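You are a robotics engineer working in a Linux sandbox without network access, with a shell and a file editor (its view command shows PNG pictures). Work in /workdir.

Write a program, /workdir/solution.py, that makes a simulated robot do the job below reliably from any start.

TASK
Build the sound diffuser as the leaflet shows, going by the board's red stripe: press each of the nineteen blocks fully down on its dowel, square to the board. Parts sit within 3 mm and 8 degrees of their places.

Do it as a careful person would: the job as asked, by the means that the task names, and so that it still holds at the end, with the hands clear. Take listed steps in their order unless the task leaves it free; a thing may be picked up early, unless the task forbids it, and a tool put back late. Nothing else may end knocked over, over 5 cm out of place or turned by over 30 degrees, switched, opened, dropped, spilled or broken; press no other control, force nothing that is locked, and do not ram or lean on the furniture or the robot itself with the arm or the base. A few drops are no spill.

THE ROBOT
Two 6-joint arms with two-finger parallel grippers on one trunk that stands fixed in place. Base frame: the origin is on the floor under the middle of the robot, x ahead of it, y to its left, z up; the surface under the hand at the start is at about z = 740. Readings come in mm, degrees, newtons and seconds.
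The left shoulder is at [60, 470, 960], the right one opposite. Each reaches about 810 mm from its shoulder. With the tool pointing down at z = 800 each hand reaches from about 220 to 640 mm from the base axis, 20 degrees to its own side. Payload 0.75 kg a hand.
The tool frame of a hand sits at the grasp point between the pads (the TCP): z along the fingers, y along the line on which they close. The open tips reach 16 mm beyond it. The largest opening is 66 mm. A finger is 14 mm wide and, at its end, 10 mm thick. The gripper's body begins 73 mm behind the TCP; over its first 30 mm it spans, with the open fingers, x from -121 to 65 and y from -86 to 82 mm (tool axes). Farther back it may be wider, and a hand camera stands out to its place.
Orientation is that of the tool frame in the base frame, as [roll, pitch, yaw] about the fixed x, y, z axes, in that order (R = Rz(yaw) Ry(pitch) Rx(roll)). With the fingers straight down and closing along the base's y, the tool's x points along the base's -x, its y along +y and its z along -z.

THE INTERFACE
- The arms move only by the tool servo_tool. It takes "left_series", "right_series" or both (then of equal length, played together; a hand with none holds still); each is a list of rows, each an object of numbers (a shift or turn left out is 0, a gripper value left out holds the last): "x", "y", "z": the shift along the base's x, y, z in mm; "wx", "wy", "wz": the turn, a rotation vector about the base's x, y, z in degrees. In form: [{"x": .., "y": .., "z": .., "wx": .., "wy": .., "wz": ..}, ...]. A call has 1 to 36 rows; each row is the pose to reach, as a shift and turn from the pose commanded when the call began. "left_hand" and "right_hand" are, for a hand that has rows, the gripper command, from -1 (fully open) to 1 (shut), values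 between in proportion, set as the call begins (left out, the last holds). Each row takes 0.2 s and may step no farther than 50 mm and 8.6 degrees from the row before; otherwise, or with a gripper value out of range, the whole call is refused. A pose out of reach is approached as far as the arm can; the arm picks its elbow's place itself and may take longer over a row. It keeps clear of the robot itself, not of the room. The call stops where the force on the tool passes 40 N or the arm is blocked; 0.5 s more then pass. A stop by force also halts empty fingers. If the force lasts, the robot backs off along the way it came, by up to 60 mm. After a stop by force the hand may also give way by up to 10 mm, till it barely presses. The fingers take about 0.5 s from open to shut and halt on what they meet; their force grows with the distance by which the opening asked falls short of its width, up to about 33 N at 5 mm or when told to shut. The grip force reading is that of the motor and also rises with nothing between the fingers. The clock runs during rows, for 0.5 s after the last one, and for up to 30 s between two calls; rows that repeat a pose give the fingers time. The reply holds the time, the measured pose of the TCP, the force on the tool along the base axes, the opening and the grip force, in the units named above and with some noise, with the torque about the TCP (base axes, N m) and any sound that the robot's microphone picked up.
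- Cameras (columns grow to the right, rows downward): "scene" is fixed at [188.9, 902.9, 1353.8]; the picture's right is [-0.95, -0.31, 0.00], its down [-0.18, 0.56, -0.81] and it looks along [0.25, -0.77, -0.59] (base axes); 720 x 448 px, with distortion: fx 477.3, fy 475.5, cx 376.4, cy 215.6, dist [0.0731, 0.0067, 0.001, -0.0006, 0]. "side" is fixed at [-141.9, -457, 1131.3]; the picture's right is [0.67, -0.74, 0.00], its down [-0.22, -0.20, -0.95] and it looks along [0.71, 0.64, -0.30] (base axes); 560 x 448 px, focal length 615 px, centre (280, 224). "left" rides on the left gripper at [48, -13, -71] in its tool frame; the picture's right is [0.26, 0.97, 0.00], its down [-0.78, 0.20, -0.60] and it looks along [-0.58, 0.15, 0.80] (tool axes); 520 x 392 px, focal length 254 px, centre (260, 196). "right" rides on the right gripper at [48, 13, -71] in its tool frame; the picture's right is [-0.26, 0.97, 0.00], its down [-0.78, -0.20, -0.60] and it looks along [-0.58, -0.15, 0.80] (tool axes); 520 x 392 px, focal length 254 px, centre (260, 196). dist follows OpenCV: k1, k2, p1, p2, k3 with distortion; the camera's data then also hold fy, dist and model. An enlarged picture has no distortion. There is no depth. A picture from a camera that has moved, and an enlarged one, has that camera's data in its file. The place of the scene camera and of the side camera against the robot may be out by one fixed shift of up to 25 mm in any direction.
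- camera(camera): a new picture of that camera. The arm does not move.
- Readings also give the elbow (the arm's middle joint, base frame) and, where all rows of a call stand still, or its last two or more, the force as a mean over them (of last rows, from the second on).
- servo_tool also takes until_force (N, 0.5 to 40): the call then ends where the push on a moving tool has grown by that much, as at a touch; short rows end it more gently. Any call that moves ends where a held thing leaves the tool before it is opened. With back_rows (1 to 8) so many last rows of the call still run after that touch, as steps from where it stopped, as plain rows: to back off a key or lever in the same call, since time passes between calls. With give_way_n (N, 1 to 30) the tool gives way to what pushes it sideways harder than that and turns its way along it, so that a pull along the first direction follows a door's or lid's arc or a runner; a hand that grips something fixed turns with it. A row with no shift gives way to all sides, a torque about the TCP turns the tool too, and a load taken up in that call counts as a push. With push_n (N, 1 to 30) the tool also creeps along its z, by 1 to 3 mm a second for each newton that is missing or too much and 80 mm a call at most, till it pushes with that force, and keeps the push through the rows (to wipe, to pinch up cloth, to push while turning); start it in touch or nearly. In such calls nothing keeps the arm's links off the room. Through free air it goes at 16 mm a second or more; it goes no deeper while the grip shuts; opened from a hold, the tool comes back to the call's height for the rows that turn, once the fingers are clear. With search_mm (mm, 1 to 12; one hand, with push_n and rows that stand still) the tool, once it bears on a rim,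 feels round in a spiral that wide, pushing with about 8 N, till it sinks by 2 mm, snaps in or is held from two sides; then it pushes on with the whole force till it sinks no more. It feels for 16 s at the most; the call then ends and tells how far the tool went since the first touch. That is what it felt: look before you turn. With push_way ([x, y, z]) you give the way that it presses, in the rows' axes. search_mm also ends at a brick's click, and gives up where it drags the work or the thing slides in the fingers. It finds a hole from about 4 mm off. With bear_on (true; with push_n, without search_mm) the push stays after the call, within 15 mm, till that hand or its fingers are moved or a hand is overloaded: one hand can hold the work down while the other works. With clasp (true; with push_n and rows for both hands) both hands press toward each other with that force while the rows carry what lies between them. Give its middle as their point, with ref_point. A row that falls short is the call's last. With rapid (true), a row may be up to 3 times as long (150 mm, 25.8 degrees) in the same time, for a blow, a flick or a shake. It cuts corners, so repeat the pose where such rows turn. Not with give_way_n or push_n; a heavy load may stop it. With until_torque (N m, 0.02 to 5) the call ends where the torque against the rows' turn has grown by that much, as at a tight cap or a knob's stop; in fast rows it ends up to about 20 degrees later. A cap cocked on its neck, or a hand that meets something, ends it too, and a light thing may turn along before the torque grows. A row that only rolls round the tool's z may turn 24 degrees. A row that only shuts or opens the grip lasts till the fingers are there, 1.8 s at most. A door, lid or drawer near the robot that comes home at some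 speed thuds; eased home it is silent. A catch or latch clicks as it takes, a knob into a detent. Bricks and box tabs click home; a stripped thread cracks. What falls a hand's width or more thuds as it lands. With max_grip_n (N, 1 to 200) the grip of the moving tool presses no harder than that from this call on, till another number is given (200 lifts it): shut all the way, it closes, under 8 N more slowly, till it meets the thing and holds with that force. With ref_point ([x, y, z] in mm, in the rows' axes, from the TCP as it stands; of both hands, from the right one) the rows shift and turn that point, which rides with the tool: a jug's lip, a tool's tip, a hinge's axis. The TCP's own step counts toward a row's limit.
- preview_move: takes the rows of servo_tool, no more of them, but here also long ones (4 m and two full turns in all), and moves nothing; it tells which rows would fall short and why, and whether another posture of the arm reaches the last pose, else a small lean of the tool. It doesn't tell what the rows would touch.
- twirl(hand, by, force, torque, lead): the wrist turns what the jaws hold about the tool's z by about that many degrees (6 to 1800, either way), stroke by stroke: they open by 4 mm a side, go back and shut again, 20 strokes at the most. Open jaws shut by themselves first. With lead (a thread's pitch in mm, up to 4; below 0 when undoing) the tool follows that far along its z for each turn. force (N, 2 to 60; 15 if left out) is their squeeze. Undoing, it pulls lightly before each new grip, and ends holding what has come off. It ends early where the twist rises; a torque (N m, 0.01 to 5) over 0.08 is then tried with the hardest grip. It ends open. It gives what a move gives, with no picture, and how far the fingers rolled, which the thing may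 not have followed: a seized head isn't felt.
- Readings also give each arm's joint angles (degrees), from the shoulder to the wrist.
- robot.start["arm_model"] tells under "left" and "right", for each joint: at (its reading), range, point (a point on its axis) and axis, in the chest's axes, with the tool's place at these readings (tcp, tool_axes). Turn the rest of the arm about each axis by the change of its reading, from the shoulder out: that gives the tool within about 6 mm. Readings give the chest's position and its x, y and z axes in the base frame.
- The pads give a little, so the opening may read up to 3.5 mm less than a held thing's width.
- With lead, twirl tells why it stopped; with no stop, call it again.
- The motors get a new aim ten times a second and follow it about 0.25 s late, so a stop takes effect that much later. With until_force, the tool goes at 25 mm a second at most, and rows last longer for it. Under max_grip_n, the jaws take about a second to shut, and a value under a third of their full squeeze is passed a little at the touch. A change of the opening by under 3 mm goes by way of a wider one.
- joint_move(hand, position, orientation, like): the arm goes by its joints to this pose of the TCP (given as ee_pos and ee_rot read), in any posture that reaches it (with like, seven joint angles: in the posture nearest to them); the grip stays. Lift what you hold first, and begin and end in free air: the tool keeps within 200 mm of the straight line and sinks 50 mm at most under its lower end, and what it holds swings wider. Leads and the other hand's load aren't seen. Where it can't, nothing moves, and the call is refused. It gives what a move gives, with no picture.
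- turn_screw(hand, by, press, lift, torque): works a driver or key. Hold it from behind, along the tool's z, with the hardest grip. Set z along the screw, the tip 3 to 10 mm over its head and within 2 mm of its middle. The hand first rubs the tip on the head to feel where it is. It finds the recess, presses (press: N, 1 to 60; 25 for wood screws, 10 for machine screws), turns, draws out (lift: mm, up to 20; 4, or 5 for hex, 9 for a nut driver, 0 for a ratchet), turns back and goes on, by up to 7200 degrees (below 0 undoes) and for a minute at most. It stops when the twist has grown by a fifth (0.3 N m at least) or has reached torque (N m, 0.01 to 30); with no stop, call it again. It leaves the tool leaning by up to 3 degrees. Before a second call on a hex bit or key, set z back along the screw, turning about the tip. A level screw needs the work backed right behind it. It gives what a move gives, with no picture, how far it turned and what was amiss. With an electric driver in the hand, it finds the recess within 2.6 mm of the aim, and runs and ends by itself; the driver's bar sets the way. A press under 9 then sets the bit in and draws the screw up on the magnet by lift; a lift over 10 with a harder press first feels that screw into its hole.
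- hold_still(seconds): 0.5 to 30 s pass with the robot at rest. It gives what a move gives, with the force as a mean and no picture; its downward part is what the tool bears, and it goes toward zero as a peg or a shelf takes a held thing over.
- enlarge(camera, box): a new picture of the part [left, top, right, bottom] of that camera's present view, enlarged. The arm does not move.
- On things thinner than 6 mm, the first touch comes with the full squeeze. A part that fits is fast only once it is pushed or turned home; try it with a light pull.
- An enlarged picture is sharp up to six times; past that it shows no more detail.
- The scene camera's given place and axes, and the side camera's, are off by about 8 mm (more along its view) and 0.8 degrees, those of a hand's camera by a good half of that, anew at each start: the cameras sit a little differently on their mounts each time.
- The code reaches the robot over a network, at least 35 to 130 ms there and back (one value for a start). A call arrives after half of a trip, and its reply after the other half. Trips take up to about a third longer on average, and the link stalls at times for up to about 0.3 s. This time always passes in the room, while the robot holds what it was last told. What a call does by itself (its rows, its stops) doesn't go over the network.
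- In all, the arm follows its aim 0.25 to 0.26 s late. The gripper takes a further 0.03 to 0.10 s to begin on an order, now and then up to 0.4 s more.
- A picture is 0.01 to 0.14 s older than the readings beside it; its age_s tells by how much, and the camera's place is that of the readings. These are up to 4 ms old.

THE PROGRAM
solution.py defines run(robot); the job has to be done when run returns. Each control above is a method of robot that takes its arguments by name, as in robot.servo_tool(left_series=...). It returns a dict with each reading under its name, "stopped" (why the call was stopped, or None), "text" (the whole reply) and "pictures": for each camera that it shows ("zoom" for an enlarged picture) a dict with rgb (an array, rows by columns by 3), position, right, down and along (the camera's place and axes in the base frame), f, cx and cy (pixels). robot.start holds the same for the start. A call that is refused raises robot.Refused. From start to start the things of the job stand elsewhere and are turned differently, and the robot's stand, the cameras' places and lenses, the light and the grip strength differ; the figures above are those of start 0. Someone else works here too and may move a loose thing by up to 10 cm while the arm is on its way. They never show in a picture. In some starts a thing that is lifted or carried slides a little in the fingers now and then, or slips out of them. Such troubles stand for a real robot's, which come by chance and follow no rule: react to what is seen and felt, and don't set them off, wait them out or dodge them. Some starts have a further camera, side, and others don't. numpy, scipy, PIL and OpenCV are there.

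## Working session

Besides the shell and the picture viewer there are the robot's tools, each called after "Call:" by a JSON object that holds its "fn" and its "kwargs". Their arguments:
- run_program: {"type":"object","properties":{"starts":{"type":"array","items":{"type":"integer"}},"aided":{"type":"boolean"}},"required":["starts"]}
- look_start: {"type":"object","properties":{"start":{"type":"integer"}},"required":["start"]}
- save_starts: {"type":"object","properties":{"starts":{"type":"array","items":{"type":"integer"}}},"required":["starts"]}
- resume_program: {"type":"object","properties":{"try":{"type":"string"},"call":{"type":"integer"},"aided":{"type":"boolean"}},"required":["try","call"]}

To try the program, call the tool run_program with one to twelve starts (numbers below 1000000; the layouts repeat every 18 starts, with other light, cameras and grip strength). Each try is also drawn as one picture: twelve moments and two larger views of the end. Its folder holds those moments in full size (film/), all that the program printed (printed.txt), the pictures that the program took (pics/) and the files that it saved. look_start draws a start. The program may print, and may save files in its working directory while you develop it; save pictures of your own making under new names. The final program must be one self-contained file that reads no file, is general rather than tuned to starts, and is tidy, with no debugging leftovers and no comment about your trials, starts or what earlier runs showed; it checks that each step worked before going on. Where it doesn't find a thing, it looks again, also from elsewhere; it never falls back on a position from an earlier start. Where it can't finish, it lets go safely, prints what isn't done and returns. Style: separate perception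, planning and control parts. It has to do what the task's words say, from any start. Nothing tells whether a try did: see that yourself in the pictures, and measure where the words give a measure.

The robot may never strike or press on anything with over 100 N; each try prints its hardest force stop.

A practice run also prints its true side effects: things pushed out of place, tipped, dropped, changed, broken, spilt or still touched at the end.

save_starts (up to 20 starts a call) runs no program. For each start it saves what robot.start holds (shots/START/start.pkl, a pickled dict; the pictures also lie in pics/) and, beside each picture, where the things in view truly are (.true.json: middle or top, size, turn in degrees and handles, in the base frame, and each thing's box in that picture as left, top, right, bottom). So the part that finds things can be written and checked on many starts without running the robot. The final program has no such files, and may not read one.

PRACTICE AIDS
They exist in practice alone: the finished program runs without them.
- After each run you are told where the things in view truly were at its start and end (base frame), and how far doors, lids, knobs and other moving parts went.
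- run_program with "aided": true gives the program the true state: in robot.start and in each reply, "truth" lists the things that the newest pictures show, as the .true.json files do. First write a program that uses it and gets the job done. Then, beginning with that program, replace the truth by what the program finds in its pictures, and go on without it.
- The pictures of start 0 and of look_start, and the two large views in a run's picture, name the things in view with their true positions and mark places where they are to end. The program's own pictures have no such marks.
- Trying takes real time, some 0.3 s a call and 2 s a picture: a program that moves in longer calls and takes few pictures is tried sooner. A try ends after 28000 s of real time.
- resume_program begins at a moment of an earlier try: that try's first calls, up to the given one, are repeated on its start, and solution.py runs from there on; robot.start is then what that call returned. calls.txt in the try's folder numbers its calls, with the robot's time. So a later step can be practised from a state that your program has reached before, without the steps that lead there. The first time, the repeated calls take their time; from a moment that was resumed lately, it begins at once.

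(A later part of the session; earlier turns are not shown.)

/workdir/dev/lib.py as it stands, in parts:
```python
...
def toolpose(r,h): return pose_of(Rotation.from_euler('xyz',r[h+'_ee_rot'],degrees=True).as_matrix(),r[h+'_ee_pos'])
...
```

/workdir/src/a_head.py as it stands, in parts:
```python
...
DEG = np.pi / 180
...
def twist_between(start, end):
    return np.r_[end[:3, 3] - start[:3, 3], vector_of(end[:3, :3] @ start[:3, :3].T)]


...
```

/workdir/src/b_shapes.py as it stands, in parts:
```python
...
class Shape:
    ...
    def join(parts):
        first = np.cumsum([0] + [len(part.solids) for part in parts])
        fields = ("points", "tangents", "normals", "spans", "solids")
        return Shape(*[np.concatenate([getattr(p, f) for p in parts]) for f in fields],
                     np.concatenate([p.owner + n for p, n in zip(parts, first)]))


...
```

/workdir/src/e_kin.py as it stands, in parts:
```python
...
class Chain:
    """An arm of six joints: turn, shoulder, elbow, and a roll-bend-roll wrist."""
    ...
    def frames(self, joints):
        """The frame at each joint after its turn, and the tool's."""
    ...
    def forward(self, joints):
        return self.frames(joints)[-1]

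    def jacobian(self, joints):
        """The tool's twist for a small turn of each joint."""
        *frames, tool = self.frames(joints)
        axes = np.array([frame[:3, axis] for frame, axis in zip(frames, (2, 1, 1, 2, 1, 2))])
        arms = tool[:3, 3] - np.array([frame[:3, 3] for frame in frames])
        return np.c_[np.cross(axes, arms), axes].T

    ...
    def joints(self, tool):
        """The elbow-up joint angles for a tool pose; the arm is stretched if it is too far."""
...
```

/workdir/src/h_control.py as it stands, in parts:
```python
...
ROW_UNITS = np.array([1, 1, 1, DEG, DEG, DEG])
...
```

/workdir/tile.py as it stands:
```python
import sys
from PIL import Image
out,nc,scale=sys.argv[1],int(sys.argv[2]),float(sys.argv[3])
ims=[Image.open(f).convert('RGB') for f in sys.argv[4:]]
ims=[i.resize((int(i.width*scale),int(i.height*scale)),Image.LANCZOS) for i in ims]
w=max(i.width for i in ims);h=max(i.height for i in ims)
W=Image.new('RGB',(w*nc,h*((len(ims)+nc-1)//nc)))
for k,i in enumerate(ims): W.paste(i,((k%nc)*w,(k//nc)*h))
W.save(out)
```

```bash
cd /workdir && cat > dev/t6.py <<'E'
exec(open('dev/lib.py').read())
def load(run):
    log=pickle.load(open(f'runs/{run}/log.pkl','rb'));st=log[0][2]
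    ch={h:Chain(st['arm_model'][h],np.array(st['chest position'])) for h in ('left','right')}
    out=[]
    for n,k,r in log[1:]:
        h=k['h'];c=ch[h].joints(k['cmd']);q=ch[h].joints(toolpose(r,h));j=np.array(r[h+'_joint angles'])[[0,1,3,4,5,6]]
        out.append((k['tag'],h,c,q,j,ch[h]))
    return out
if __name__=='__main__':
  D=[load(r) for r in ('008_start5','008_start21','008_start40')]
  for i,rows in enumerate(zip(*D)):
    tag,h,c,q,j,ch=rows[0]
    print(i,h[0],tag.ljust(7),*[' '.join('%5.2f'%x for x in (r[2]-r[3])/DEG)+' |' for r in rows], 'lev %.2f %.2f'%tuple(-ch.jacobian(q)[2,1:3]/400) if tag=='jm' else '')
  print(np.std([r[3]/DEG-r[4] for r in D[0] if r[1]=='left'],0),np.mean([r[3]/DEG-r[4] for r in D[0] if r[1]=='left'],0))
E
python3 dev/t6.py
```

```text
0 r jm      -0.16 -1.04  0.05  0.18 -0.30 -0.18 | -0.14 -0.93 -0.05  0.11 -0.18  0.05 | -0.16 -1.09  0.04 -0.11 -0.16 -0.14 | lev 0.70 0.73
1 l jm       0.12 -0.93 -0.13  0.06  0.04  0.11 |  0.16 -0.94 -0.05 -0.11 -0.18  0.07 |  0.35 -1.06  0.03 -0.04 -0.02  0.15 | lev 0.70 0.73
2 l jm       0.13 -0.94  0.14  0.09 -0.20 -0.01 |  0.22 -0.85 -0.01 -0.12 -0.25  0.08 |  0.30 -0.97  0.17 -0.01 -0.20  0.31 | lev 0.60 0.64
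3 l ramp10   0.17  0.15 -0.12  0.10  0.29  0.23 |  0.13  0.03 -0.21  0.10  0.41  0.19 |  0.07  0.00 -0.08  0.32  0.21  0.03 | 
4 l ramp10   0.00 -0.94 -0.74 -0.08 -0.17  0.00 | -0.14 -0.96 -0.78 -0.06 -0.21 -0.05 | -0.04 -0.93 -1.00  0.08 -0.11 -0.12 | 
5 l ramp4   -0.03  0.17 -0.15  0.19  0.32 -0.01 |  0.23 -0.02  0.12  0.32  0.03 -0.02 |  0.30 -0.28  0.27  0.23  0.23  0.30 | 
6 l ramp4   -0.09 -0.57 -0.75 -0.31 -0.56  0.04 | -0.05 -1.36 -0.44 -0.37 -0.38  0.11 | -0.20 -1.06 -0.79 -0.02 -0.30 -0.12 | 
7 l ramp10  -0.13 -0.47 -0.13  0.02  0.40 -0.37 |  0.12 -0.65 -0.09  0.15  0.45 -0.47 |  0.18 -0.71 -0.08 -0.05  0.38 -0.02 | 
8 l ramp10  -0.17  0.00 -0.91  0.33 -0.25  0.18 | -0.21 -0.08 -0.70  0.22 -0.27 -0.10 | -0.19  0.02 -1.00  0.33 -0.08  0.17 | 
9 l ramp4    0.53 -0.65  0.03 -0.37  0.09  0.28 |  0.36 -0.95 -0.16 -0.15  0.58 -0.10 |  0.33 -0.90  0.16 -0.38  0.10 -0.22 | 
10 l ramp4   -0.19  0.03 -0.75  0.10 -0.35 -0.02 | -0.24 -0.02 -0.88  0.09  0.03  0.04 | -0.18 -0.06 -0.81  0.11 -0.29  0.08 | 
11 l pre      0.46 -0.79  0.26 -0.17  0.12  0.02 |  0.01 -0.87  0.03 -0.26  0.20 -0.19 |  0.15 -0.85 -0.06 -0.27  0.38 -0.25 | 
12 l dither1  0.06 -0.25 -0.39 -0.04 -0.17  0.18 | -0.16 -0.18 -0.45  0.06  0.03 -0.08 |  0.18 -0.54 -0.40 -0.13 -0.07  0.24 | 
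13 l pre     -0.24 -0.02 -0.80  0.22 -0.34  0.17 | -0.23 -0.06 -0.75  0.22 -0.26  0.09 | -0.44  0.02 -0.86  0.35 -0.41 -0.30 | 
14 l dither2 -0.03 -0.57 -0.25 -0.05  0.11 -0.11 |  0.01 -0.40 -0.20  0.06  0.01  0.18 |  0.06 -0.44 -0.50 -0.04  0.13 -0.12 | 
15 l jm      -0.15 -0.35 -0.70  0.04  0.05 -0.36 | -0.13 -0.15 -0.80  0.17  0.15 -0.21 | -0.12 -0.25 -0.84  0.03  0.09 -0.63 | lev 0.94 0.67
16 l ramp10   0.27 -0.18 -0.17 -0.00  0.30  0.32 |  0.17 -0.19  0.04  0.10  0.09  0.16 |  0.01 -0.10 -0.15  0.21  0.28  0.06 | 
17 l ramp10  -0.15 -1.64 -0.53 -0.04 -0.37 -0.22 | -0.18 -1.64 -0.64 -0.16 -0.46 -0.21 |  0.02 -1.57 -0.80 -0.17 -0.17  0.09 | 
18 l ramp4    0.19 -0.25 -0.19  0.12  0.37  0.38 |  0.37  0.01 -0.45  0.23  0.36  0.40 |  0.15 -0.08 -0.06  0.26  0.56  0.17 | 
19 l ramp4    0.01 -1.50 -0.89 -0.05 -0.04 -0.06 | -0.17 -1.28 -1.06 -0.05 -0.29 -0.14 | -0.27 -1.48 -0.89 -0.03 -0.38 -0.45 | 
20 l ramp10   0.26 -1.23 -0.17 -0.07  0.28  0.20 |  0.37 -1.16 -0.16  0.05  0.39  0.17 |  0.20 -1.32 -0.10  0.04  0.49 -0.01 | 
21 l ramp10  -0.10 -0.11 -0.92  0.19 -0.11  0.10 | -0.28 -0.35 -0.74  0.17 -0.25  0.13 | -0.20 -0.24 -0.83  0.18 -0.07  0.40 | 
22 l ramp4    0.24 -1.30 -0.11 -0.19  0.38 -0.06 |  0.12 -1.48 -0.00 -0.32  0.14 -0.23 |  0.19 -1.44  0.10 -0.20  0.11 -0.10 | 
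23 l ramp4    0.01 -0.22 -0.69  0.06 -0.42  0.46 | -0.37 -0.21 -0.87  0.54  0.02 -0.33 | -0.04 -0.29 -0.59  0.18 -0.36  0.25 | 
24 l stair    0.15 -0.38 -0.52 -0.13 -0.13  0.20 | -0.17 -0.45 -0.62  0.34  0.21 -0.53 |  0.20 -0.45 -0.41 -0.11  0.03  0.03 | 
25 l stair    0.25 -0.60 -0.30 -0.22  0.05  0.05 |  0.12 -0.63 -0.40 -0.11  0.18 -0.03 |  0.13 -0.70 -0.19 -0.03 -0.27 -0.06 | 
26 l stair    0.08 -0.82 -0.21 -0.11  0.25  0.14 |  0.17 -0.86 -0.40 -0.01  0.28 -0.31 |  0.12 -0.88 -0.04 -0.12 -0.05 -0.22 | 
27 l stair    0.13 -1.03 -0.01 -0.02 -0.06 -0.24 |  0.08 -1.01 -0.44  0.10  0.44 -0.13 |  0.22 -1.08 -0.09 -0.12  0.17  0.10 | 
28 l stair    0.24 -1.19 -0.23 -0.25  0.21  0.10 |  0.10 -1.19 -0.35  0.09  0.41 -0.19 |  0.28 -1.25 -0.23 -0.24  0.37 -0.07 | 
29 l stair    0.35 -1.37 -0.06 -0.36  0.11  0.06 |  0.31 -1.34 -0.23 -0.12  0.43  0.02 |  0.28 -1.42 -0.07 -0.23  0.36  0.04 | 
30 l stair    0.20 -1.42 -0.18 -0.26  0.16 -0.22 |  0.14 -1.38 -0.23 -0.04  0.06 -0.17 |  0.24 -1.60  0.13 -0.35  0.14 -0.04 | 
31 l stair   -0.02 -1.42 -0.01 -0.02  0.05 -0.33 |  0.25 -1.38 -0.37 -0.25  0.29 -0.26 |  0.41 -1.65  0.17 -0.45  0.13  0.19 | 
32 l stair    0.08 -1.58  0.09 -0.13  0.01 -0.47 |  0.15 -1.45 -0.29 -0.11  0.46 -0.41 |  0.13 -1.44 -0.11 -0.11  0.17 -0.13 | 
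33 l stair    0.01 -1.28 -0.20  0.12  0.17 -0.45 |  0.37 -1.54 -0.11 -0.31  0.16  0.31 |  0.15 -1.68  0.17 -0.23 -0.18 -0.25 | 
34 l stair    0.17 -1.41 -0.02 -0.08  0.02  0.01 |  0.32 -1.38 -0.34 -0.07  0.41  0.06 |  0.25 -1.54  0.11 -0.20 -0.16  0.05 | 
35 l stair    0.16 -1.45  0.00 -0.17  0.14 -0.25 |  0.23 -1.31 -0.16 -0.17  0.16 -0.17 | -0.06 -1.46 -0.05  0.15 -0.01 -0.30 | 
36 l stair    0.18 -1.62  0.21 -0.15 -0.01 -0.02 |  0.31 -1.42 -0.14 -0.17  0.04 -0.18 |  0.15 -1.57 -0.02 -0.05  0.16 -0.20 | 
37 l stair    0.23 -1.54  0.15 -0.36 -0.04 -0.17 |  0.34 -1.44 -0.11 -0.35  0.13  0.14 |  0.18 -1.55  0.05 -0.14 -0.04 -0.02 | 
38 l pre      0.13 -1.37  0.11 -0.09  0.12 -0.22 |  0.26 -1.45 -0.00 -0.20  0.22 -0.04 |  0.19 -1.49  0.10 -0.42  0.16 -0.01 | 
39 l dither1  0.01 -0.47 -0.51  0.04 -0.12  0.09 |  0.05 -0.56 -0.59 -0.07  0.06  0.09 |  0.02 -0.64 -0.41  0.14 -0.17 -0.14 | 
40 l pre     -0.17  0.00 -1.16  0.30  0.01  0.18 | -0.22 -0.13 -0.86  0.28 -0.35 -0.07 | -0.18 -0.35 -0.61  0.26 -0.59  0.08 | 
41 l dither2 -0.03 -0.87 -0.40  0.03  0.06 -0.14 | -0.07 -0.79 -0.42  0.14  0.10 -0.23 |  0.02 -0.92 -0.14  0.13 -0.35  0.16 | 
42 l jm       0.02 -0.11 -1.43  0.07  0.64  0.11 | -0.06 -0.25 -0.93  0.08  0.18  0.33 |  0.12 -0.19 -1.24 -0.02  0.43  0.32 | lev 1.32 0.73
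43 l ramp10   0.15 -0.41 -0.18  0.03  0.21  0.13 |  0.20 -0.59  0.06  0.16 -0.16  0.25 |  0.08 -0.28 -0.08  0.44  0.28  0.23 | 
44 l ramp10  -0.13 -2.23 -0.39 -0.09 -0.46 -0.13 | -0.11 -2.13 -0.51 -0.22 -0.14 -0.20 | -0.13 -2.27 -0.88 -0.06 -0.22 -0.04 | 
45 l ramp4    0.10 -0.22 -0.41  0.21  0.46 -0.02 |  0.15 -0.50  0.15  0.14  0.07  0.22 |  0.18 -0.51  0.15  0.05  0.07  0.36 | 
46 l ramp4   -0.11 -1.83 -1.43 -0.06 -0.02 -0.23 | -0.25 -2.33 -0.44 -0.20 -0.31  0.06 | -0.20 -2.16 -0.78 -0.06 -0.34 -0.20 | 
47 l ramp10   0.24 -1.67 -0.09 -0.08  0.15 -0.06 |  0.21 -1.90 -0.41 -0.15  0.59  0.11 |  0.19 -1.93 -0.48 -0.04  0.50 -0.02 | 
48 l ramp10  -0.06 -0.46 -0.87 -0.16  0.04  0.30 | -0.19 -0.52 -0.68  0.15 -0.18  0.21 | -0.15 -0.37 -0.81  0.14  0.11  0.25 | 
49 l ramp4    0.07 -1.92 -0.55 -0.16  0.54 -0.33 |  0.23 -2.07 -0.18 -0.15  0.32 -0.16 |  0.13 -2.11 -0.11 -0.14  0.19 -0.17 | 
50 l ramp4   -0.13 -0.09 -1.48  0.25  0.21  0.06 | -0.28 -0.48 -0.61  0.37 -0.47 -0.12 | -0.13 -0.40 -0.83  0.26 -0.34  0.24 | 
51 l stair    0.07 -0.59 -0.60 -0.05  0.02 -0.13 | -0.01 -0.69 -0.49 -0.15  0.11 -0.19 |  0.07 -0.55 -0.67  0.06 -0.14  0.04 | 
52 l stair    0.15 -0.71 -0.54 -0.04  0.18 -0.29 |  0.08 -0.84 -0.42  0.05  0.40 -0.37 |  0.26 -0.84 -0.29 -0.13 -0.24  0.02 | 
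53 l stair    0.15 -0.96 -0.31 -0.03  0.21 -0.02 |  0.16 -1.03 -0.58 -0.22  0.24 -0.39 |  0.11 -0.99 -0.33 -0.03  0.15 -0.17 | 
54 l stair    0.16 -1.16 -0.15 -0.12  0.25 -0.23 |  0.08 -1.24 -0.18  0.01 -0.34 -0.04 |  0.12 -1.21 -0.16 -0.00 -0.09 -0.20 | 
55 l stair    0.19 -1.30 -0.04 -0.21  0.28 -0.32 |  0.27 -1.51  0.15 -0.18 -0.30 -0.06 |  0.22 -1.36 -0.15 -0.20  0.15 -0.30 | 
56 l stair    0.19 -1.57  0.26 -0.17 -0.15 -0.08 |  0.21 -1.61 -0.13  0.04  0.01 -0.29 |  0.15 -1.57 -0.37 -0.06  0.29 -0.02 | 
57 l stair    0.18 -1.68 -0.19 -0.13  0.02 -0.02 |  0.24 -1.83 -0.39 -0.12  0.16 -0.06 |  0.28 -1.75 -0.20 -0.25  0.29 -0.20 | 
58 l stair    0.29 -1.91 -0.02 -0.31 -0.01 -0.11 |  0.32 -2.03 -0.21 -0.31  0.30 -0.18 |  0.20 -1.87 -0.11 -0.11  0.15 -0.03 | 
59 l stair    0.03 -2.04 -0.13  0.01  0.35 -0.15 |  0.26 -2.06 -0.32 -0.19  0.34 -0.28 |  0.25 -2.14  0.20 -0.28 -0.20 -0.19 | 
60 l stair    0.22 -2.21 -0.02 -0.24 -0.09 -0.06 |  0.29 -2.02 -0.42 -0.35  0.31  0.03 |  0.23 -2.19 -0.13 -0.25 -0.00 -0.34 | 
61 l stair    0.17 -2.32  0.17 -0.32 -0.07 -0.21 |  0.17 -2.16 -0.24 -0.12  0.20 -0.24 |  0.28 -2.25  0.03 -0.32  0.01 -0.01 | 
62 l stair    0.09 -2.38  0.26 -0.09 -0.07 -0.15 |  0.33 -2.23 -0.16 -0.31  0.29 -0.29 |  0.17 -2.28  0.16 -0.20  0.02 -0.16 | 
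63 l stair    0.19 -2.00 -0.31 -0.17  0.14 -0.17 |  0.19 -2.27 -0.05 -0.07  0.15 -0.18 |  0.20 -2.06 -0.14 -0.19  0.22 -0.36 | 
64 l stair    0.30 -2.15 -0.14 -0.33  0.02 -0.16 |  0.25 -2.17 -0.13 -0.25  0.24 -0.22 |  0.17 -2.24 -0.03 -0.15  0.31 -0.01 | 
65 l pre      0.27 -2.25  0.02 -0.22  0.09 -0.02 |  0.15 -2.04 -0.38 -0.15  0.49 -0.15 |  0.24 -2.04 -0.24 -0.34  0.23 -0.14 | 
66 l dither1  0.11 -0.81 -0.59 -0.11  0.19  0.02 | -0.08 -1.03 -0.44 -0.01  0.17 -0.18 | -0.01 -0.69 -0.89  0.11  0.18  0.07 | 
67 l pre     -0.02 -0.58 -0.50 -0.04 -0.49  0.19 | -0.20 -0.42 -0.71  0.15 -0.25  0.19 | -0.13 -0.46 -0.68  0.06 -0.53  0.17 | 
68 l dither2  0.06 -1.20 -0.28 -0.10  0.06  0.07 | -0.09 -1.10 -0.33 -0.01  0.13 -0.09 |  0.07 -1.51 -0.17  0.02  0.07  0.06 | 
69 l jm      -0.01 -0.15 -1.44  0.41  0.20 -0.35 | -0.02 -0.68 -0.51  0.25 -0.59 -0.33 |  0.00 -0.11 -1.61  0.27  0.17 -0.27 | lev 1.50 0.85
70 l ramp10   0.16 -0.23 -0.59  0.20  0.47  0.19 |  0.12 -0.37 -0.80  0.41  0.37 -0.13 |  0.06 -0.58 -0.11  0.38  0.08  0.08 | 
71 l ramp10  -0.07 -2.17 -0.90 -0.10 -0.09 -0.00 | -0.16 -2.33 -0.34 -0.22 -0.30  0.02 |  0.03 -2.32 -0.61 -0.37 -0.05  0.29 | 
72 l ramp4    0.10 -0.41 -0.21  0.27  0.34  0.16 |  0.14 -0.11 -0.81  0.56  0.55  0.11 |  0.04 -0.36  0.00  0.44  0.16 -0.12 | 
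73 l ramp4   -0.13 -2.41 -0.48 -0.10 -0.07  0.08 | -0.17 -2.84  0.51 -0.09 -0.87 -0.28 | -0.15 -2.47  0.03 -0.05 -0.16 -0.07 | 
74 l ramp10   0.12 -1.78 -0.33  0.15  0.42 -0.00 |  0.07 -2.25 -0.31  0.25  0.34 -0.07 |  0.19 -1.94 -0.31  0.19 -0.08 -0.02 | 
75 l ramp10  -0.19 -0.61 -0.42  0.40 -0.29  0.15 | -0.20 -0.40 -0.87  0.39 -0.36  0.29 | -0.08 -0.65 -0.46  0.20 -0.27  0.13 | 
76 l ramp4    0.13 -2.88  0.80  0.02 -0.46 -0.46 |  0.13 -2.26 -0.30 -0.14 -0.01 -0.32 |  0.33 -2.29 -0.21 -0.27 -0.11  0.07 | 
77 l ramp4   -0.17 -0.90  0.37  0.54 -0.63 -0.20 | -0.26 -0.73 -0.33  0.27 -0.25  0.13 | -0.15 -0.74 -0.31  0.43 -0.39  0.37 | 
78 l pre      0.04 -2.03 -0.74  0.16  0.43 -0.23 |  0.24 -2.29 -0.33 -0.13  0.21 -0.11 |  0.24 -2.74  0.72 -0.17 -0.45 -0.24 | 
79 l dither1 -0.04 -1.55 -0.03  0.09 -0.23 -0.21 |  0.03 -0.70 -1.02  0.10  0.24  0.17 | -0.02 -1.16 -0.24  0.18 -0.30 -0.07 | 
80 l pre     -0.18 -0.44 -0.91  0.25  0.03  0.19 | -0.15 -0.39 -0.96  0.27  0.05  0.13 | -0.27 -0.07 -1.53  0.45  0.06  0.04 | 
81 l dither2  0.01 -1.50 -0.31  0.07 -0.18 -0.01 | -0.00 -1.40 -0.70  0.19  0.28 -0.07 |  0.01 -1.60 -0.26  0.01 -0.05  0.20 | 
82 l jm       0.30 -2.35  0.23 -0.40  0.02 -0.15 |  0.20 -2.32  0.13 -0.30  0.19 -0.06 |  0.23 -2.20 -0.10 -0.31  0.40 -0.33 | lev 1.35 0.73
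83 l ramp10   0.14 -0.42 -0.25 -0.01  0.23  0.26 |  0.19 -0.35 -0.73  0.15  0.45  0.00 |  0.14 -0.45 -0.60  0.27  0.10  0.22 | 
84 l ramp10  -0.16 -2.29 -0.65 -0.30 -0.20 -0.07 | -0.26 -2.41 -0.11 -0.19 -0.43 -0.37 | -0.08 -2.19 -0.74 -0.29 -0.21 -0.29 | 
85 l ramp4    0.03 -0.74  0.35  0.30  0.24  0.19 |  0.32 -0.47  0.00  0.30  0.02  0.29 |  0.14 -0.65  0.37  0.16  0.04 -0.08 | 
86 l ramp4   -0.12 -2.43 -0.34 -0.09 -0.46 -0.14 | -0.13 -2.36 -0.62 -0.18 -0.36 -0.26 | -0.07 -2.31 -0.71 -0.18 -0.42 -0.30 | 
87 l ramp10   0.04 -1.83 -0.40  0.05  0.50 -0.11 |  0.10 -2.02 -0.24 -0.03  0.03 -0.04 |  0.16 -2.00 -0.26 -0.04  0.34  0.02 | 
88 l ramp10  -0.20 -0.41 -0.92  0.31 -0.02  0.18 | -0.20 -0.33 -0.67  0.21 -0.44  0.29 | -0.13 -0.75 -0.29  0.20 -0.50  0.15 | 
89 l ramp4    0.15 -2.15 -0.20 -0.04  0.31 -0.09 |  0.20 -1.96 -0.60 -0.24  0.42 -0.12 |  0.26 -2.26 -0.02 -0.34  0.24 -0.04 | 
90 l ramp4   -0.12 -0.56 -0.73  0.10 -0.14  0.19 | -0.10 -0.58 -0.37  0.11 -0.48  0.09 | -0.10 -0.59 -0.52  0.30 -0.63  0.08 | 
91 l pre      0.03 -2.00 -0.22 -0.07  0.38 -0.41 |  0.13 -2.35  0.12 -0.05 -0.11 -0.31 |  0.14 -2.33  0.17 -0.05  0.02 -0.30 | 
92 l dither1 -0.11 -0.92 -0.21  0.10 -0.07 -0.22 | -0.05 -0.80 -0.06  0.00 -0.45  0.05 | -0.06 -0.98 -0.53  0.10  0.21 -0.27 | 
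93 l pre     -0.12 -0.52 -0.60  0.20 -0.43  0.37 | -0.16 -0.37 -0.72  0.31 -0.36  0.22 | -0.09 -0.52 -0.63  0.20 -0.39  0.30 | 
94 l dither2 -0.06 -1.41 -0.13  0.00  0.04  0.04 | -0.01 -1.13 -0.88  0.10  0.50 -0.12 |  0.06 -1.35 -0.48  0.10  0.13 -0.05 | 
95 l jm       0.19 -0.81 -0.20  0.04  0.09  0.19 |  0.20 -1.17  0.12 -0.05 -0.30  0.30 |  0.14 -1.30  0.37  0.07 -0.50  0.33 | lev 0.70 0.73
96 r jm       0.15 -0.03 -0.05  0.01 -0.28  0.15 |  0.14  0.05 -0.14 -0.17 -0.16  0.41 |  0.15 -0.05  0.06  0.16 -0.34  0.28 | lev 0.79 0.68
97 r ramp10   0.17 -0.11 -0.15 -0.01  0.24  0.33 |  0.05 -0.02 -0.12  0.33  0.26 -0.03 | -0.02 -0.19 -0.13  0.22  0.14 -0.04 | 
98 r ramp10  -0.33 -1.24 -0.91 -0.18 -0.20 -0.36 |  0.03 -1.20 -0.83 -0.39 -0.21 -0.01 | -0.22 -1.45 -0.88 -0.13 -0.14 -0.38 | 
99 r ramp4   -0.06  0.15 -0.05  0.44  0.18 -0.19 |  0.10 -0.14  0.09  0.25  0.09 -0.15 |  0.15 -0.12 -0.26  0.20  0.47  0.23 | 
100 r ramp4   -0.38 -1.35 -0.71 -0.19 -0.27 -0.20 | -0.05 -1.19 -0.81 -0.12 -0.37  0.09 | -0.14 -1.19 -0.87 -0.07 -0.45 -0.02 | 
101 r ramp10   0.31 -1.09 -0.02 -0.20  0.34  0.22 |  0.21 -0.89 -0.09 -0.00  0.32  0.14 |  0.21 -1.08 -0.26 -0.07  0.37  0.07 | 
102 r ramp10  -0.13 -0.09 -1.02  0.07 -0.06  0.10 | -0.32 -0.11 -0.67  0.27 -0.13 -0.18 | -0.22 -0.14 -0.78  0.32 -0.28 -0.11 | 
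103 r ramp4    0.21 -1.09 -0.22 -0.28  0.43 -0.15 |  0.16 -1.24 -0.07 -0.19  0.18 -0.03 |  0.50 -1.32  0.22 -0.33  0.15 -0.03 | 
104 r ramp4   -0.32 -0.01 -0.97  0.42 -0.27 -0.14 | -0.18 -0.42 -0.79  0.16 -0.03  0.11 | -0.15  0.01 -0.99  0.30 -0.08 -0.12 | 
105 r pre      0.27 -1.21 -0.06 -0.14  0.22 -0.14 |  0.27 -1.09 -0.20 -0.32  0.34  0.13 |  0.45 -1.20  0.26 -0.22 -0.06  0.28 | 
106 r dither1 -0.01 -0.51 -0.46 -0.06 -0.06  0.02 |  0.05 -0.58 -0.39  0.03 -0.10  0.04 | -0.15 -0.34 -0.47  0.17  0.12 -0.52 | 
107 r pre     -0.28 -0.01 -0.90  0.23 -0.23 -0.02 | -0.19  0.04 -0.94  0.22 -0.26  0.47 | -0.04  0.04 -1.11  0.04  0.03  0.41 | 
108 r dither2  0.00 -0.60 -0.27  0.09 -0.13 -0.23 |  0.17 -0.59 -0.44  0.01 -0.28  0.17 |  0.04 -0.75 -0.50  0.12  0.11 -0.01 | 
109 r jm       0.03 -0.03 -1.39 -0.12  0.60 -0.15 | -0.02 -0.20 -1.09 -0.10  0.25 -0.20 | -0.04 -0.06 -1.41  0.10  0.67 -0.45 | lev 1.29 0.73
110 r ramp10   0.15 -0.26 -0.28 -0.03  0.42 -0.03 |  0.09 -0.31 -0.32 -0.00  0.28  0.10 |  0.04 -0.53 -0.03  0.27  0.09  0.03 | 
111 r ramp10  -0.23 -2.36 -0.52 -0.07 -0.52 -0.18 | -0.10 -2.16 -0.81 -0.21 -0.28 -0.32 | -0.18 -2.30 -0.45 -0.26 -0.57 -0.09 | 
112 r ramp4    0.13 -0.45  0.25  0.15  0.12  0.31 |  0.09 -0.26 -0.24  0.17  0.29  0.08 |  0.25 -0.48 -0.06  0.20  0.32  0.33 | 
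113 r ramp4   -0.15 -2.04 -0.90  0.01 -0.27 -0.31 | -0.24 -2.41 -0.27 -0.15 -0.37 -0.27 | -0.02 -2.13 -0.96 -0.34 -0.09  0.28 | 
114 r ramp10   0.17 -1.79 -0.01  0.06  0.31  0.01 |  0.15 -1.80 -0.47 -0.08  0.39  0.01 |  0.22 -2.06 -0.17 -0.05  0.45 -0.02 | 
115 r ramp10  -0.20 -0.57 -0.57  0.23 -0.09  0.13 | -0.15 -0.46 -0.78  0.11 -0.26  0.20 | -0.29 -0.72 -0.22  0.20 -0.60  0.13 | 
116 r ramp4    0.21 -2.04 -0.23 -0.36  0.27 -0.19 |  0.16 -2.14  0.04 -0.16  0.04 -0.15 |  0.19 -2.19  0.22 -0.24  0.02 -0.41 | 
117 r ramp4   -0.36 -0.42 -0.83  0.43 -0.28  0.13 | -0.32 -0.37 -0.85  0.33 -0.05  0.10 | -0.21 -0.39 -0.63  0.39 -0.60  0.08 | 
118 r pre      0.04 -2.08 -0.08 -0.07  0.05 -0.18 |  0.00 -2.15 -0.01 -0.01  0.24 -0.34 |  0.15 -1.90 -0.49  0.00  0.47 -0.20 | 
119 r dither1 -0.03 -0.44 -0.65  0.13  0.06  0.15 | -0.08 -0.90 -0.39 -0.12 -0.06  0.05 | -0.01 -0.69 -0.57  0.20 -0.11  0.07 | 
120 r pre     -0.28 -0.42 -0.84  0.34 -0.22 -0.07 | -0.13 -0.21 -0.99  0.14  0.00  0.22 | -0.19 -0.45 -0.70  0.16 -0.48  0.14 | 
121 r dither2  0.02 -1.33 -0.52  0.05  0.10 -0.08 |  0.01 -1.14 -0.29  0.09 -0.22  0.01 |  0.08 -1.05 -0.25  0.10 -0.04 -0.13 | 
122 r jm      -0.14 -1.21  0.14  0.04  0.03  0.06 | -0.22 -1.18  0.13  0.14 -0.02 -0.13 | -0.16 -1.09  0.06 -0.06  0.01  0.15 | lev 0.70 0.73
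[34.68  0.05  0.08 11.    0.07 77.25] [-73.08  -0.     0.02   4.65  -0.04 -92.26]
```

```bash
cd /workdir && cat > dev/t7.py <<'E'
__name__='x';exec(open('dev/t6.py').read())
R=[]
for run in ('008_start5','008_start21','008_start40'):
    D=load(run)
    for i in range(1,len(D)):
        tag,h,c,q,j,ch=D[i]
        if tag in('ramp10','ramp4','pre') :
            hd=np.sign(c-D[i-1][2]); ok=np.abs(c-D[i-1][2])>1.9*DEG
            if (np.abs(q-D[i-1][3])>0.3*DEG).all(): R.append((tag,c,q,hd,ch,run))
def feats(ch,q):
    fr=ch.frames(q); u=np.array([np.cos(q[0]),np.sin(q[0]),0])
    e=(fr[2][:3,3]-fr[1][:3,3])@u; w=(fr[4][:3,3]-fr[2][:3,3])@u; t=(fr[6][:3,3]-fr[4][:3,3])@u
    return np.array([e,w,t])/100, -ch.jacobian(q)[2]/100
F=[feats(r[4],r[2]) for r in R];lag=np.array([(r[1]-r[2])/DEG for r in R]);H=np.array([r[3] for r in R])
E_,W_,T_=np.array([f[0] for f in F]).T; LV=np.array([f[1] for f in F]);one=np.ones(len(R))
pred=np.zeros_like(lag)
for j in range(6):
    X={0:[H[:,0]],1:[E_,W_,T_,H[:,1],H[:,1]*(E_+W_)],2:[W_,T_,H[:,2]],3:[LV[:,3],H[:,3]],4:[LV[:,4],H[:,4]],5:[H[:,5]]}[j]
    X=np.array(X).T;b=np.linalg.lstsq(X,lag[:,j],rcond=None)[0];pred[:,j]=X@b
    print(j,np.round(b,3).tolist(),(lag[:,j]-pred[:,j]).std())
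res=np.array([r[4].jacobian(r[2])@((l-p)*DEG)/ROW_UNITS for r,l,p in zip(R,lag,pred)])
for t in ('ramp10','ramp4','pre'):
    m=np.array([r[0]==t for r in R]);print(t,m.sum(),res[m].std(0),np.abs(res[m]).max(0))
for run in ('008_start5','008_start21','008_start40'):
    m=np.array([r[5]==run for r in R]);print(run,((lag-pred)*H)[m].mean(0),(lag-pred)[m].mean(0))
for t in ('ramp10','ramp4','pre'):
    m=np.array([r[0]==t for r in R]);print(t,((lag-pred)*H)[m].mean(0))
# stairs
D=load('008_start5')
for i in list(range(24,38))+list(range(51,65)):
    tag,h,c,q,j,ch=D[i];print(i,twist_between(ch.forward(D[i-1][3]),ch.forward(q))/ROW_UNITS,twist_between(ch.forward(D[i-1][2]),ch.forward(c))/ROW_UNITS,j-D[i-1][4])
E
python3 dev/t7.py
```

```text
0 [0.168] 0.1021413041521883
1 [-0.314, -0.191, -0.155, 0.103, 0.147] 0.15149492395183822
2 [-0.141, 0.31, 0.345] 0.28879549107455454
3 [-0.225, 0.184] 0.12235011972423344
4 [-0.082, 0.234] 0.19410342868168856
5 [0.125] 0.1697097489772916
ramp10 61 [0.63 0.7  0.96 0.15 0.17 0.13] [1.56 1.9  3.   0.4  0.43 0.37]
ramp4 84 [0.85 0.73 0.81 0.16 0.14 0.13] [2.02 2.1  3.48 0.6  0.4  0.35]
pre 42 [0.68 0.61 0.62 0.13 0.14 0.1 ] [1.47 1.67 1.58 0.31 0.35 0.38]
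008_start5 [-0.01 -0.01  0.01 -0.03 -0.    0.01] [ 0.    0.04 -0.04  0.01  0.01 -0.  ]
008_start21 [ 0.01  0.02 -0.07  0.01  0.01 -0.01] [-0.01 -0.   -0.    0.02 -0.02 -0.03]
008_start40 [-0.   -0.01  0.06  0.02 -0.01 -0.  ] [ 0.02 -0.03  0.04  0.01 -0.06  0.01]
ramp10 [-0.03 -0.   -0.04 -0.02 -0.01 -0.  ]
ramp4 [ 0.01 -0.01 -0.01  0.02  0.02 -0.01]
pre [ 0.02  0.02  0.08 -0.01 -0.02  0.02]
24 [ 0.3   0.2   0.1  -0.06 -0.08 -0.  ] [-1.14  1.49  0.37 -0.07  0.26  0.49] [-0.1  0.  -0.1  0.  -0.1 -0.1]
25 [ 0.2   0.3   0.   -0.08  0.06  0.2 ] [-1.14  1.48  0.37 -0.07  0.26  0.49] [-0.1  0.   0.   0.1  0.   0.1]
26 [ 0.1   1.7  -0.7  -0.19  0.25  0.8 ] [-1.15  1.47  0.37 -0.07  0.26  0.49] [-0.4  0.   0.2  0.4  0.   0.2]
27 [-1.5   1.   -0.1   0.02  0.58  0.11] [-1.16  1.46  0.37 -0.07  0.26  0.49] [-0.1  0.   0.   0.2  0.5  0. ]
28 [-1.6   1.6  -1.7   0.16  0.25  0.61] [-1.17  1.45  0.37 -0.07  0.26  0.49] [-0.1  0.   0.4  0.   0.   0.5]
29 [-0.9   0.9   0.    0.08  0.31  0.31] [-1.17  1.43  0.37 -0.07  0.26  0.49] [-0.1 -0.1  0.1  0.1  0.2  0.1]
30 [-1.4   2.3  -0.5  -0.09  0.41  0.4 ] [-1.18  1.42  0.37 -0.07  0.26  0.49] [-0.3 -0.1  0.2  0.3  0.3  0. ]
31 [-0.3   1.7   1.2  -0.29  0.3   0.7 ] [-1.19  1.41  0.37 -0.07  0.26  0.49] [-0.4 -0.2  0.1  0.4  0.2  0.1]
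32 [-1.1   1.   -0.2   0.07  0.31  0.2 ] [-1.2   1.4   0.38 -0.07  0.26  0.49] [-0.1  0.   0.   0.1  0.3  0. ]
33 [-2.1   1.5   1.1  -0.34  0.2   0.7 ] [-1.2   1.39  0.38 -0.07  0.26  0.48] [-0.3 -0.6  0.5  0.4  0.1  0.3]
34 [-1.    0.8   0.4   0.15  0.26  0.7 ] [-1.21  1.37  0.38 -0.07  0.26  0.48] [-0.1 -0.1  0.1  0.1  0.2  0.5]
35 [-0.6   1.5   0.2  -0.04  0.14  0.2 ] [-1.22  1.36  0.38 -0.07  0.26  0.48] [-0.2  0.   0.1  0.1  0.2  0. ]
36 [-0.8   0.9   0.3  -0.03  0.36  0.7 ] [-1.22  1.35  0.38 -0.07  0.26  0.48] [-0.2 -0.1  0.   0.1  0.3  0.5]
37 [-1.4   1.8   0.7   0.1   0.18  0.2 ] [-1.23  1.34  0.38 -0.07  0.26  0.48] [-0.1 -0.3  0.3  0.1  0.2  0. ]
51 [ 1.1  -0.7   0.8   0.07 -0.07  0.  ] [-0.09  1.84  0.79 -0.    0.28  0.43] [ 0.   0.2 -0.6 -0.1  0.4  0. ]
52 [-0.1   0.8  -0.   -0.07  0.21  0.2 ] [-0.1   1.84  0.79 -0.    0.28  0.43] [-0.1  0.   0.   0.2  0.2  0. ]
53 [ 0.4   1.2  -0.4  -0.01  0.28  0.7 ] [-0.11  1.83  0.79 -0.    0.28  0.43] [-0.2  0.   0.1  0.2  0.   0.5]
54 [ 0.5   1.5  -0.2   0.06  0.21  0.2 ] [-0.12  1.83  0.8  -0.    0.28  0.43] [-0.2  0.   0.   0.2  0.2  0. ]
55 [0.2  1.5  0.1  0.06 0.21 0.3 ] [-0.13  1.82  0.8  -0.    0.28  0.43] [-0.2  0.   0.   0.1  0.2  0. ]
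56 [-0.5   2.1  -0.1   0.26  0.58  0.7 ] [-0.14  1.82  0.8  -0.    0.28  0.43] [-0.2  0.   0.   0.2  0.5  0.5]
57 [-1.2   2.8  -2.5   0.25  0.58  0.5 ] [-0.15  1.82  0.8  -0.    0.28  0.43] [-0.2  0.   0.5  0.3  0.2  0.2]
58 [-0.2   1.2  -0.5   0.2   0.23  0.2 ] [-0.16  1.81  0.81 -0.    0.28  0.43] [-0.1 -0.1  0.2  0.   0.1  0.2]
59 [ 1.3   2.3  -0.9  -0.31  0.4   0.71] [-0.17  1.81  0.81 -0.    0.28  0.43] [-0.4  0.   0.2  0.5  0.   0.1]
60 [-1.7   2.   -0.1   0.53  0.47  0.3 ] [-0.18  1.8   0.81 -0.    0.28  0.43] [0.  0.  0.1 0.  0.6 0.3]
61 [ 0.9   1.7   0.8  -0.01  0.14  0.3 ] [-0.19  1.8   0.81 -0.    0.28  0.43] [-0.3 -0.1  0.1  0.   0.1  0.1]
62 [ 0.    1.5   0.8  -0.18  0.41  0.62] [-0.2   1.79  0.82 -0.    0.28  0.42] [-0.3 -0.1  0.   0.6  0.3  0.2]
63 [-1.6   2.3   1.4   0.05  0.22  0.3 ] [-0.21  1.79  0.82 -0.    0.28  0.42] [-0.1 -0.6  0.8  0.   0.   0.2]
64 [-0.4   1.3   0.4   0.19  0.23  0.3 ] [-0.22  1.78  0.82 -0.    0.28  0.42] [-0.1  0.   0.   0.1  0.3  0.2]
```

```bash
cd /workdir && python3 tile.py v/t.png 3 0.9 shots/{1,2,3,4,6,7,8,9,10}/pics/000_scene.png && python3 tile.py v/t2.png 3 0.9 shots/{11,12,13,14,15,16,17,5,0}/pics/000_scene.png
```

```text
(no output)
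```

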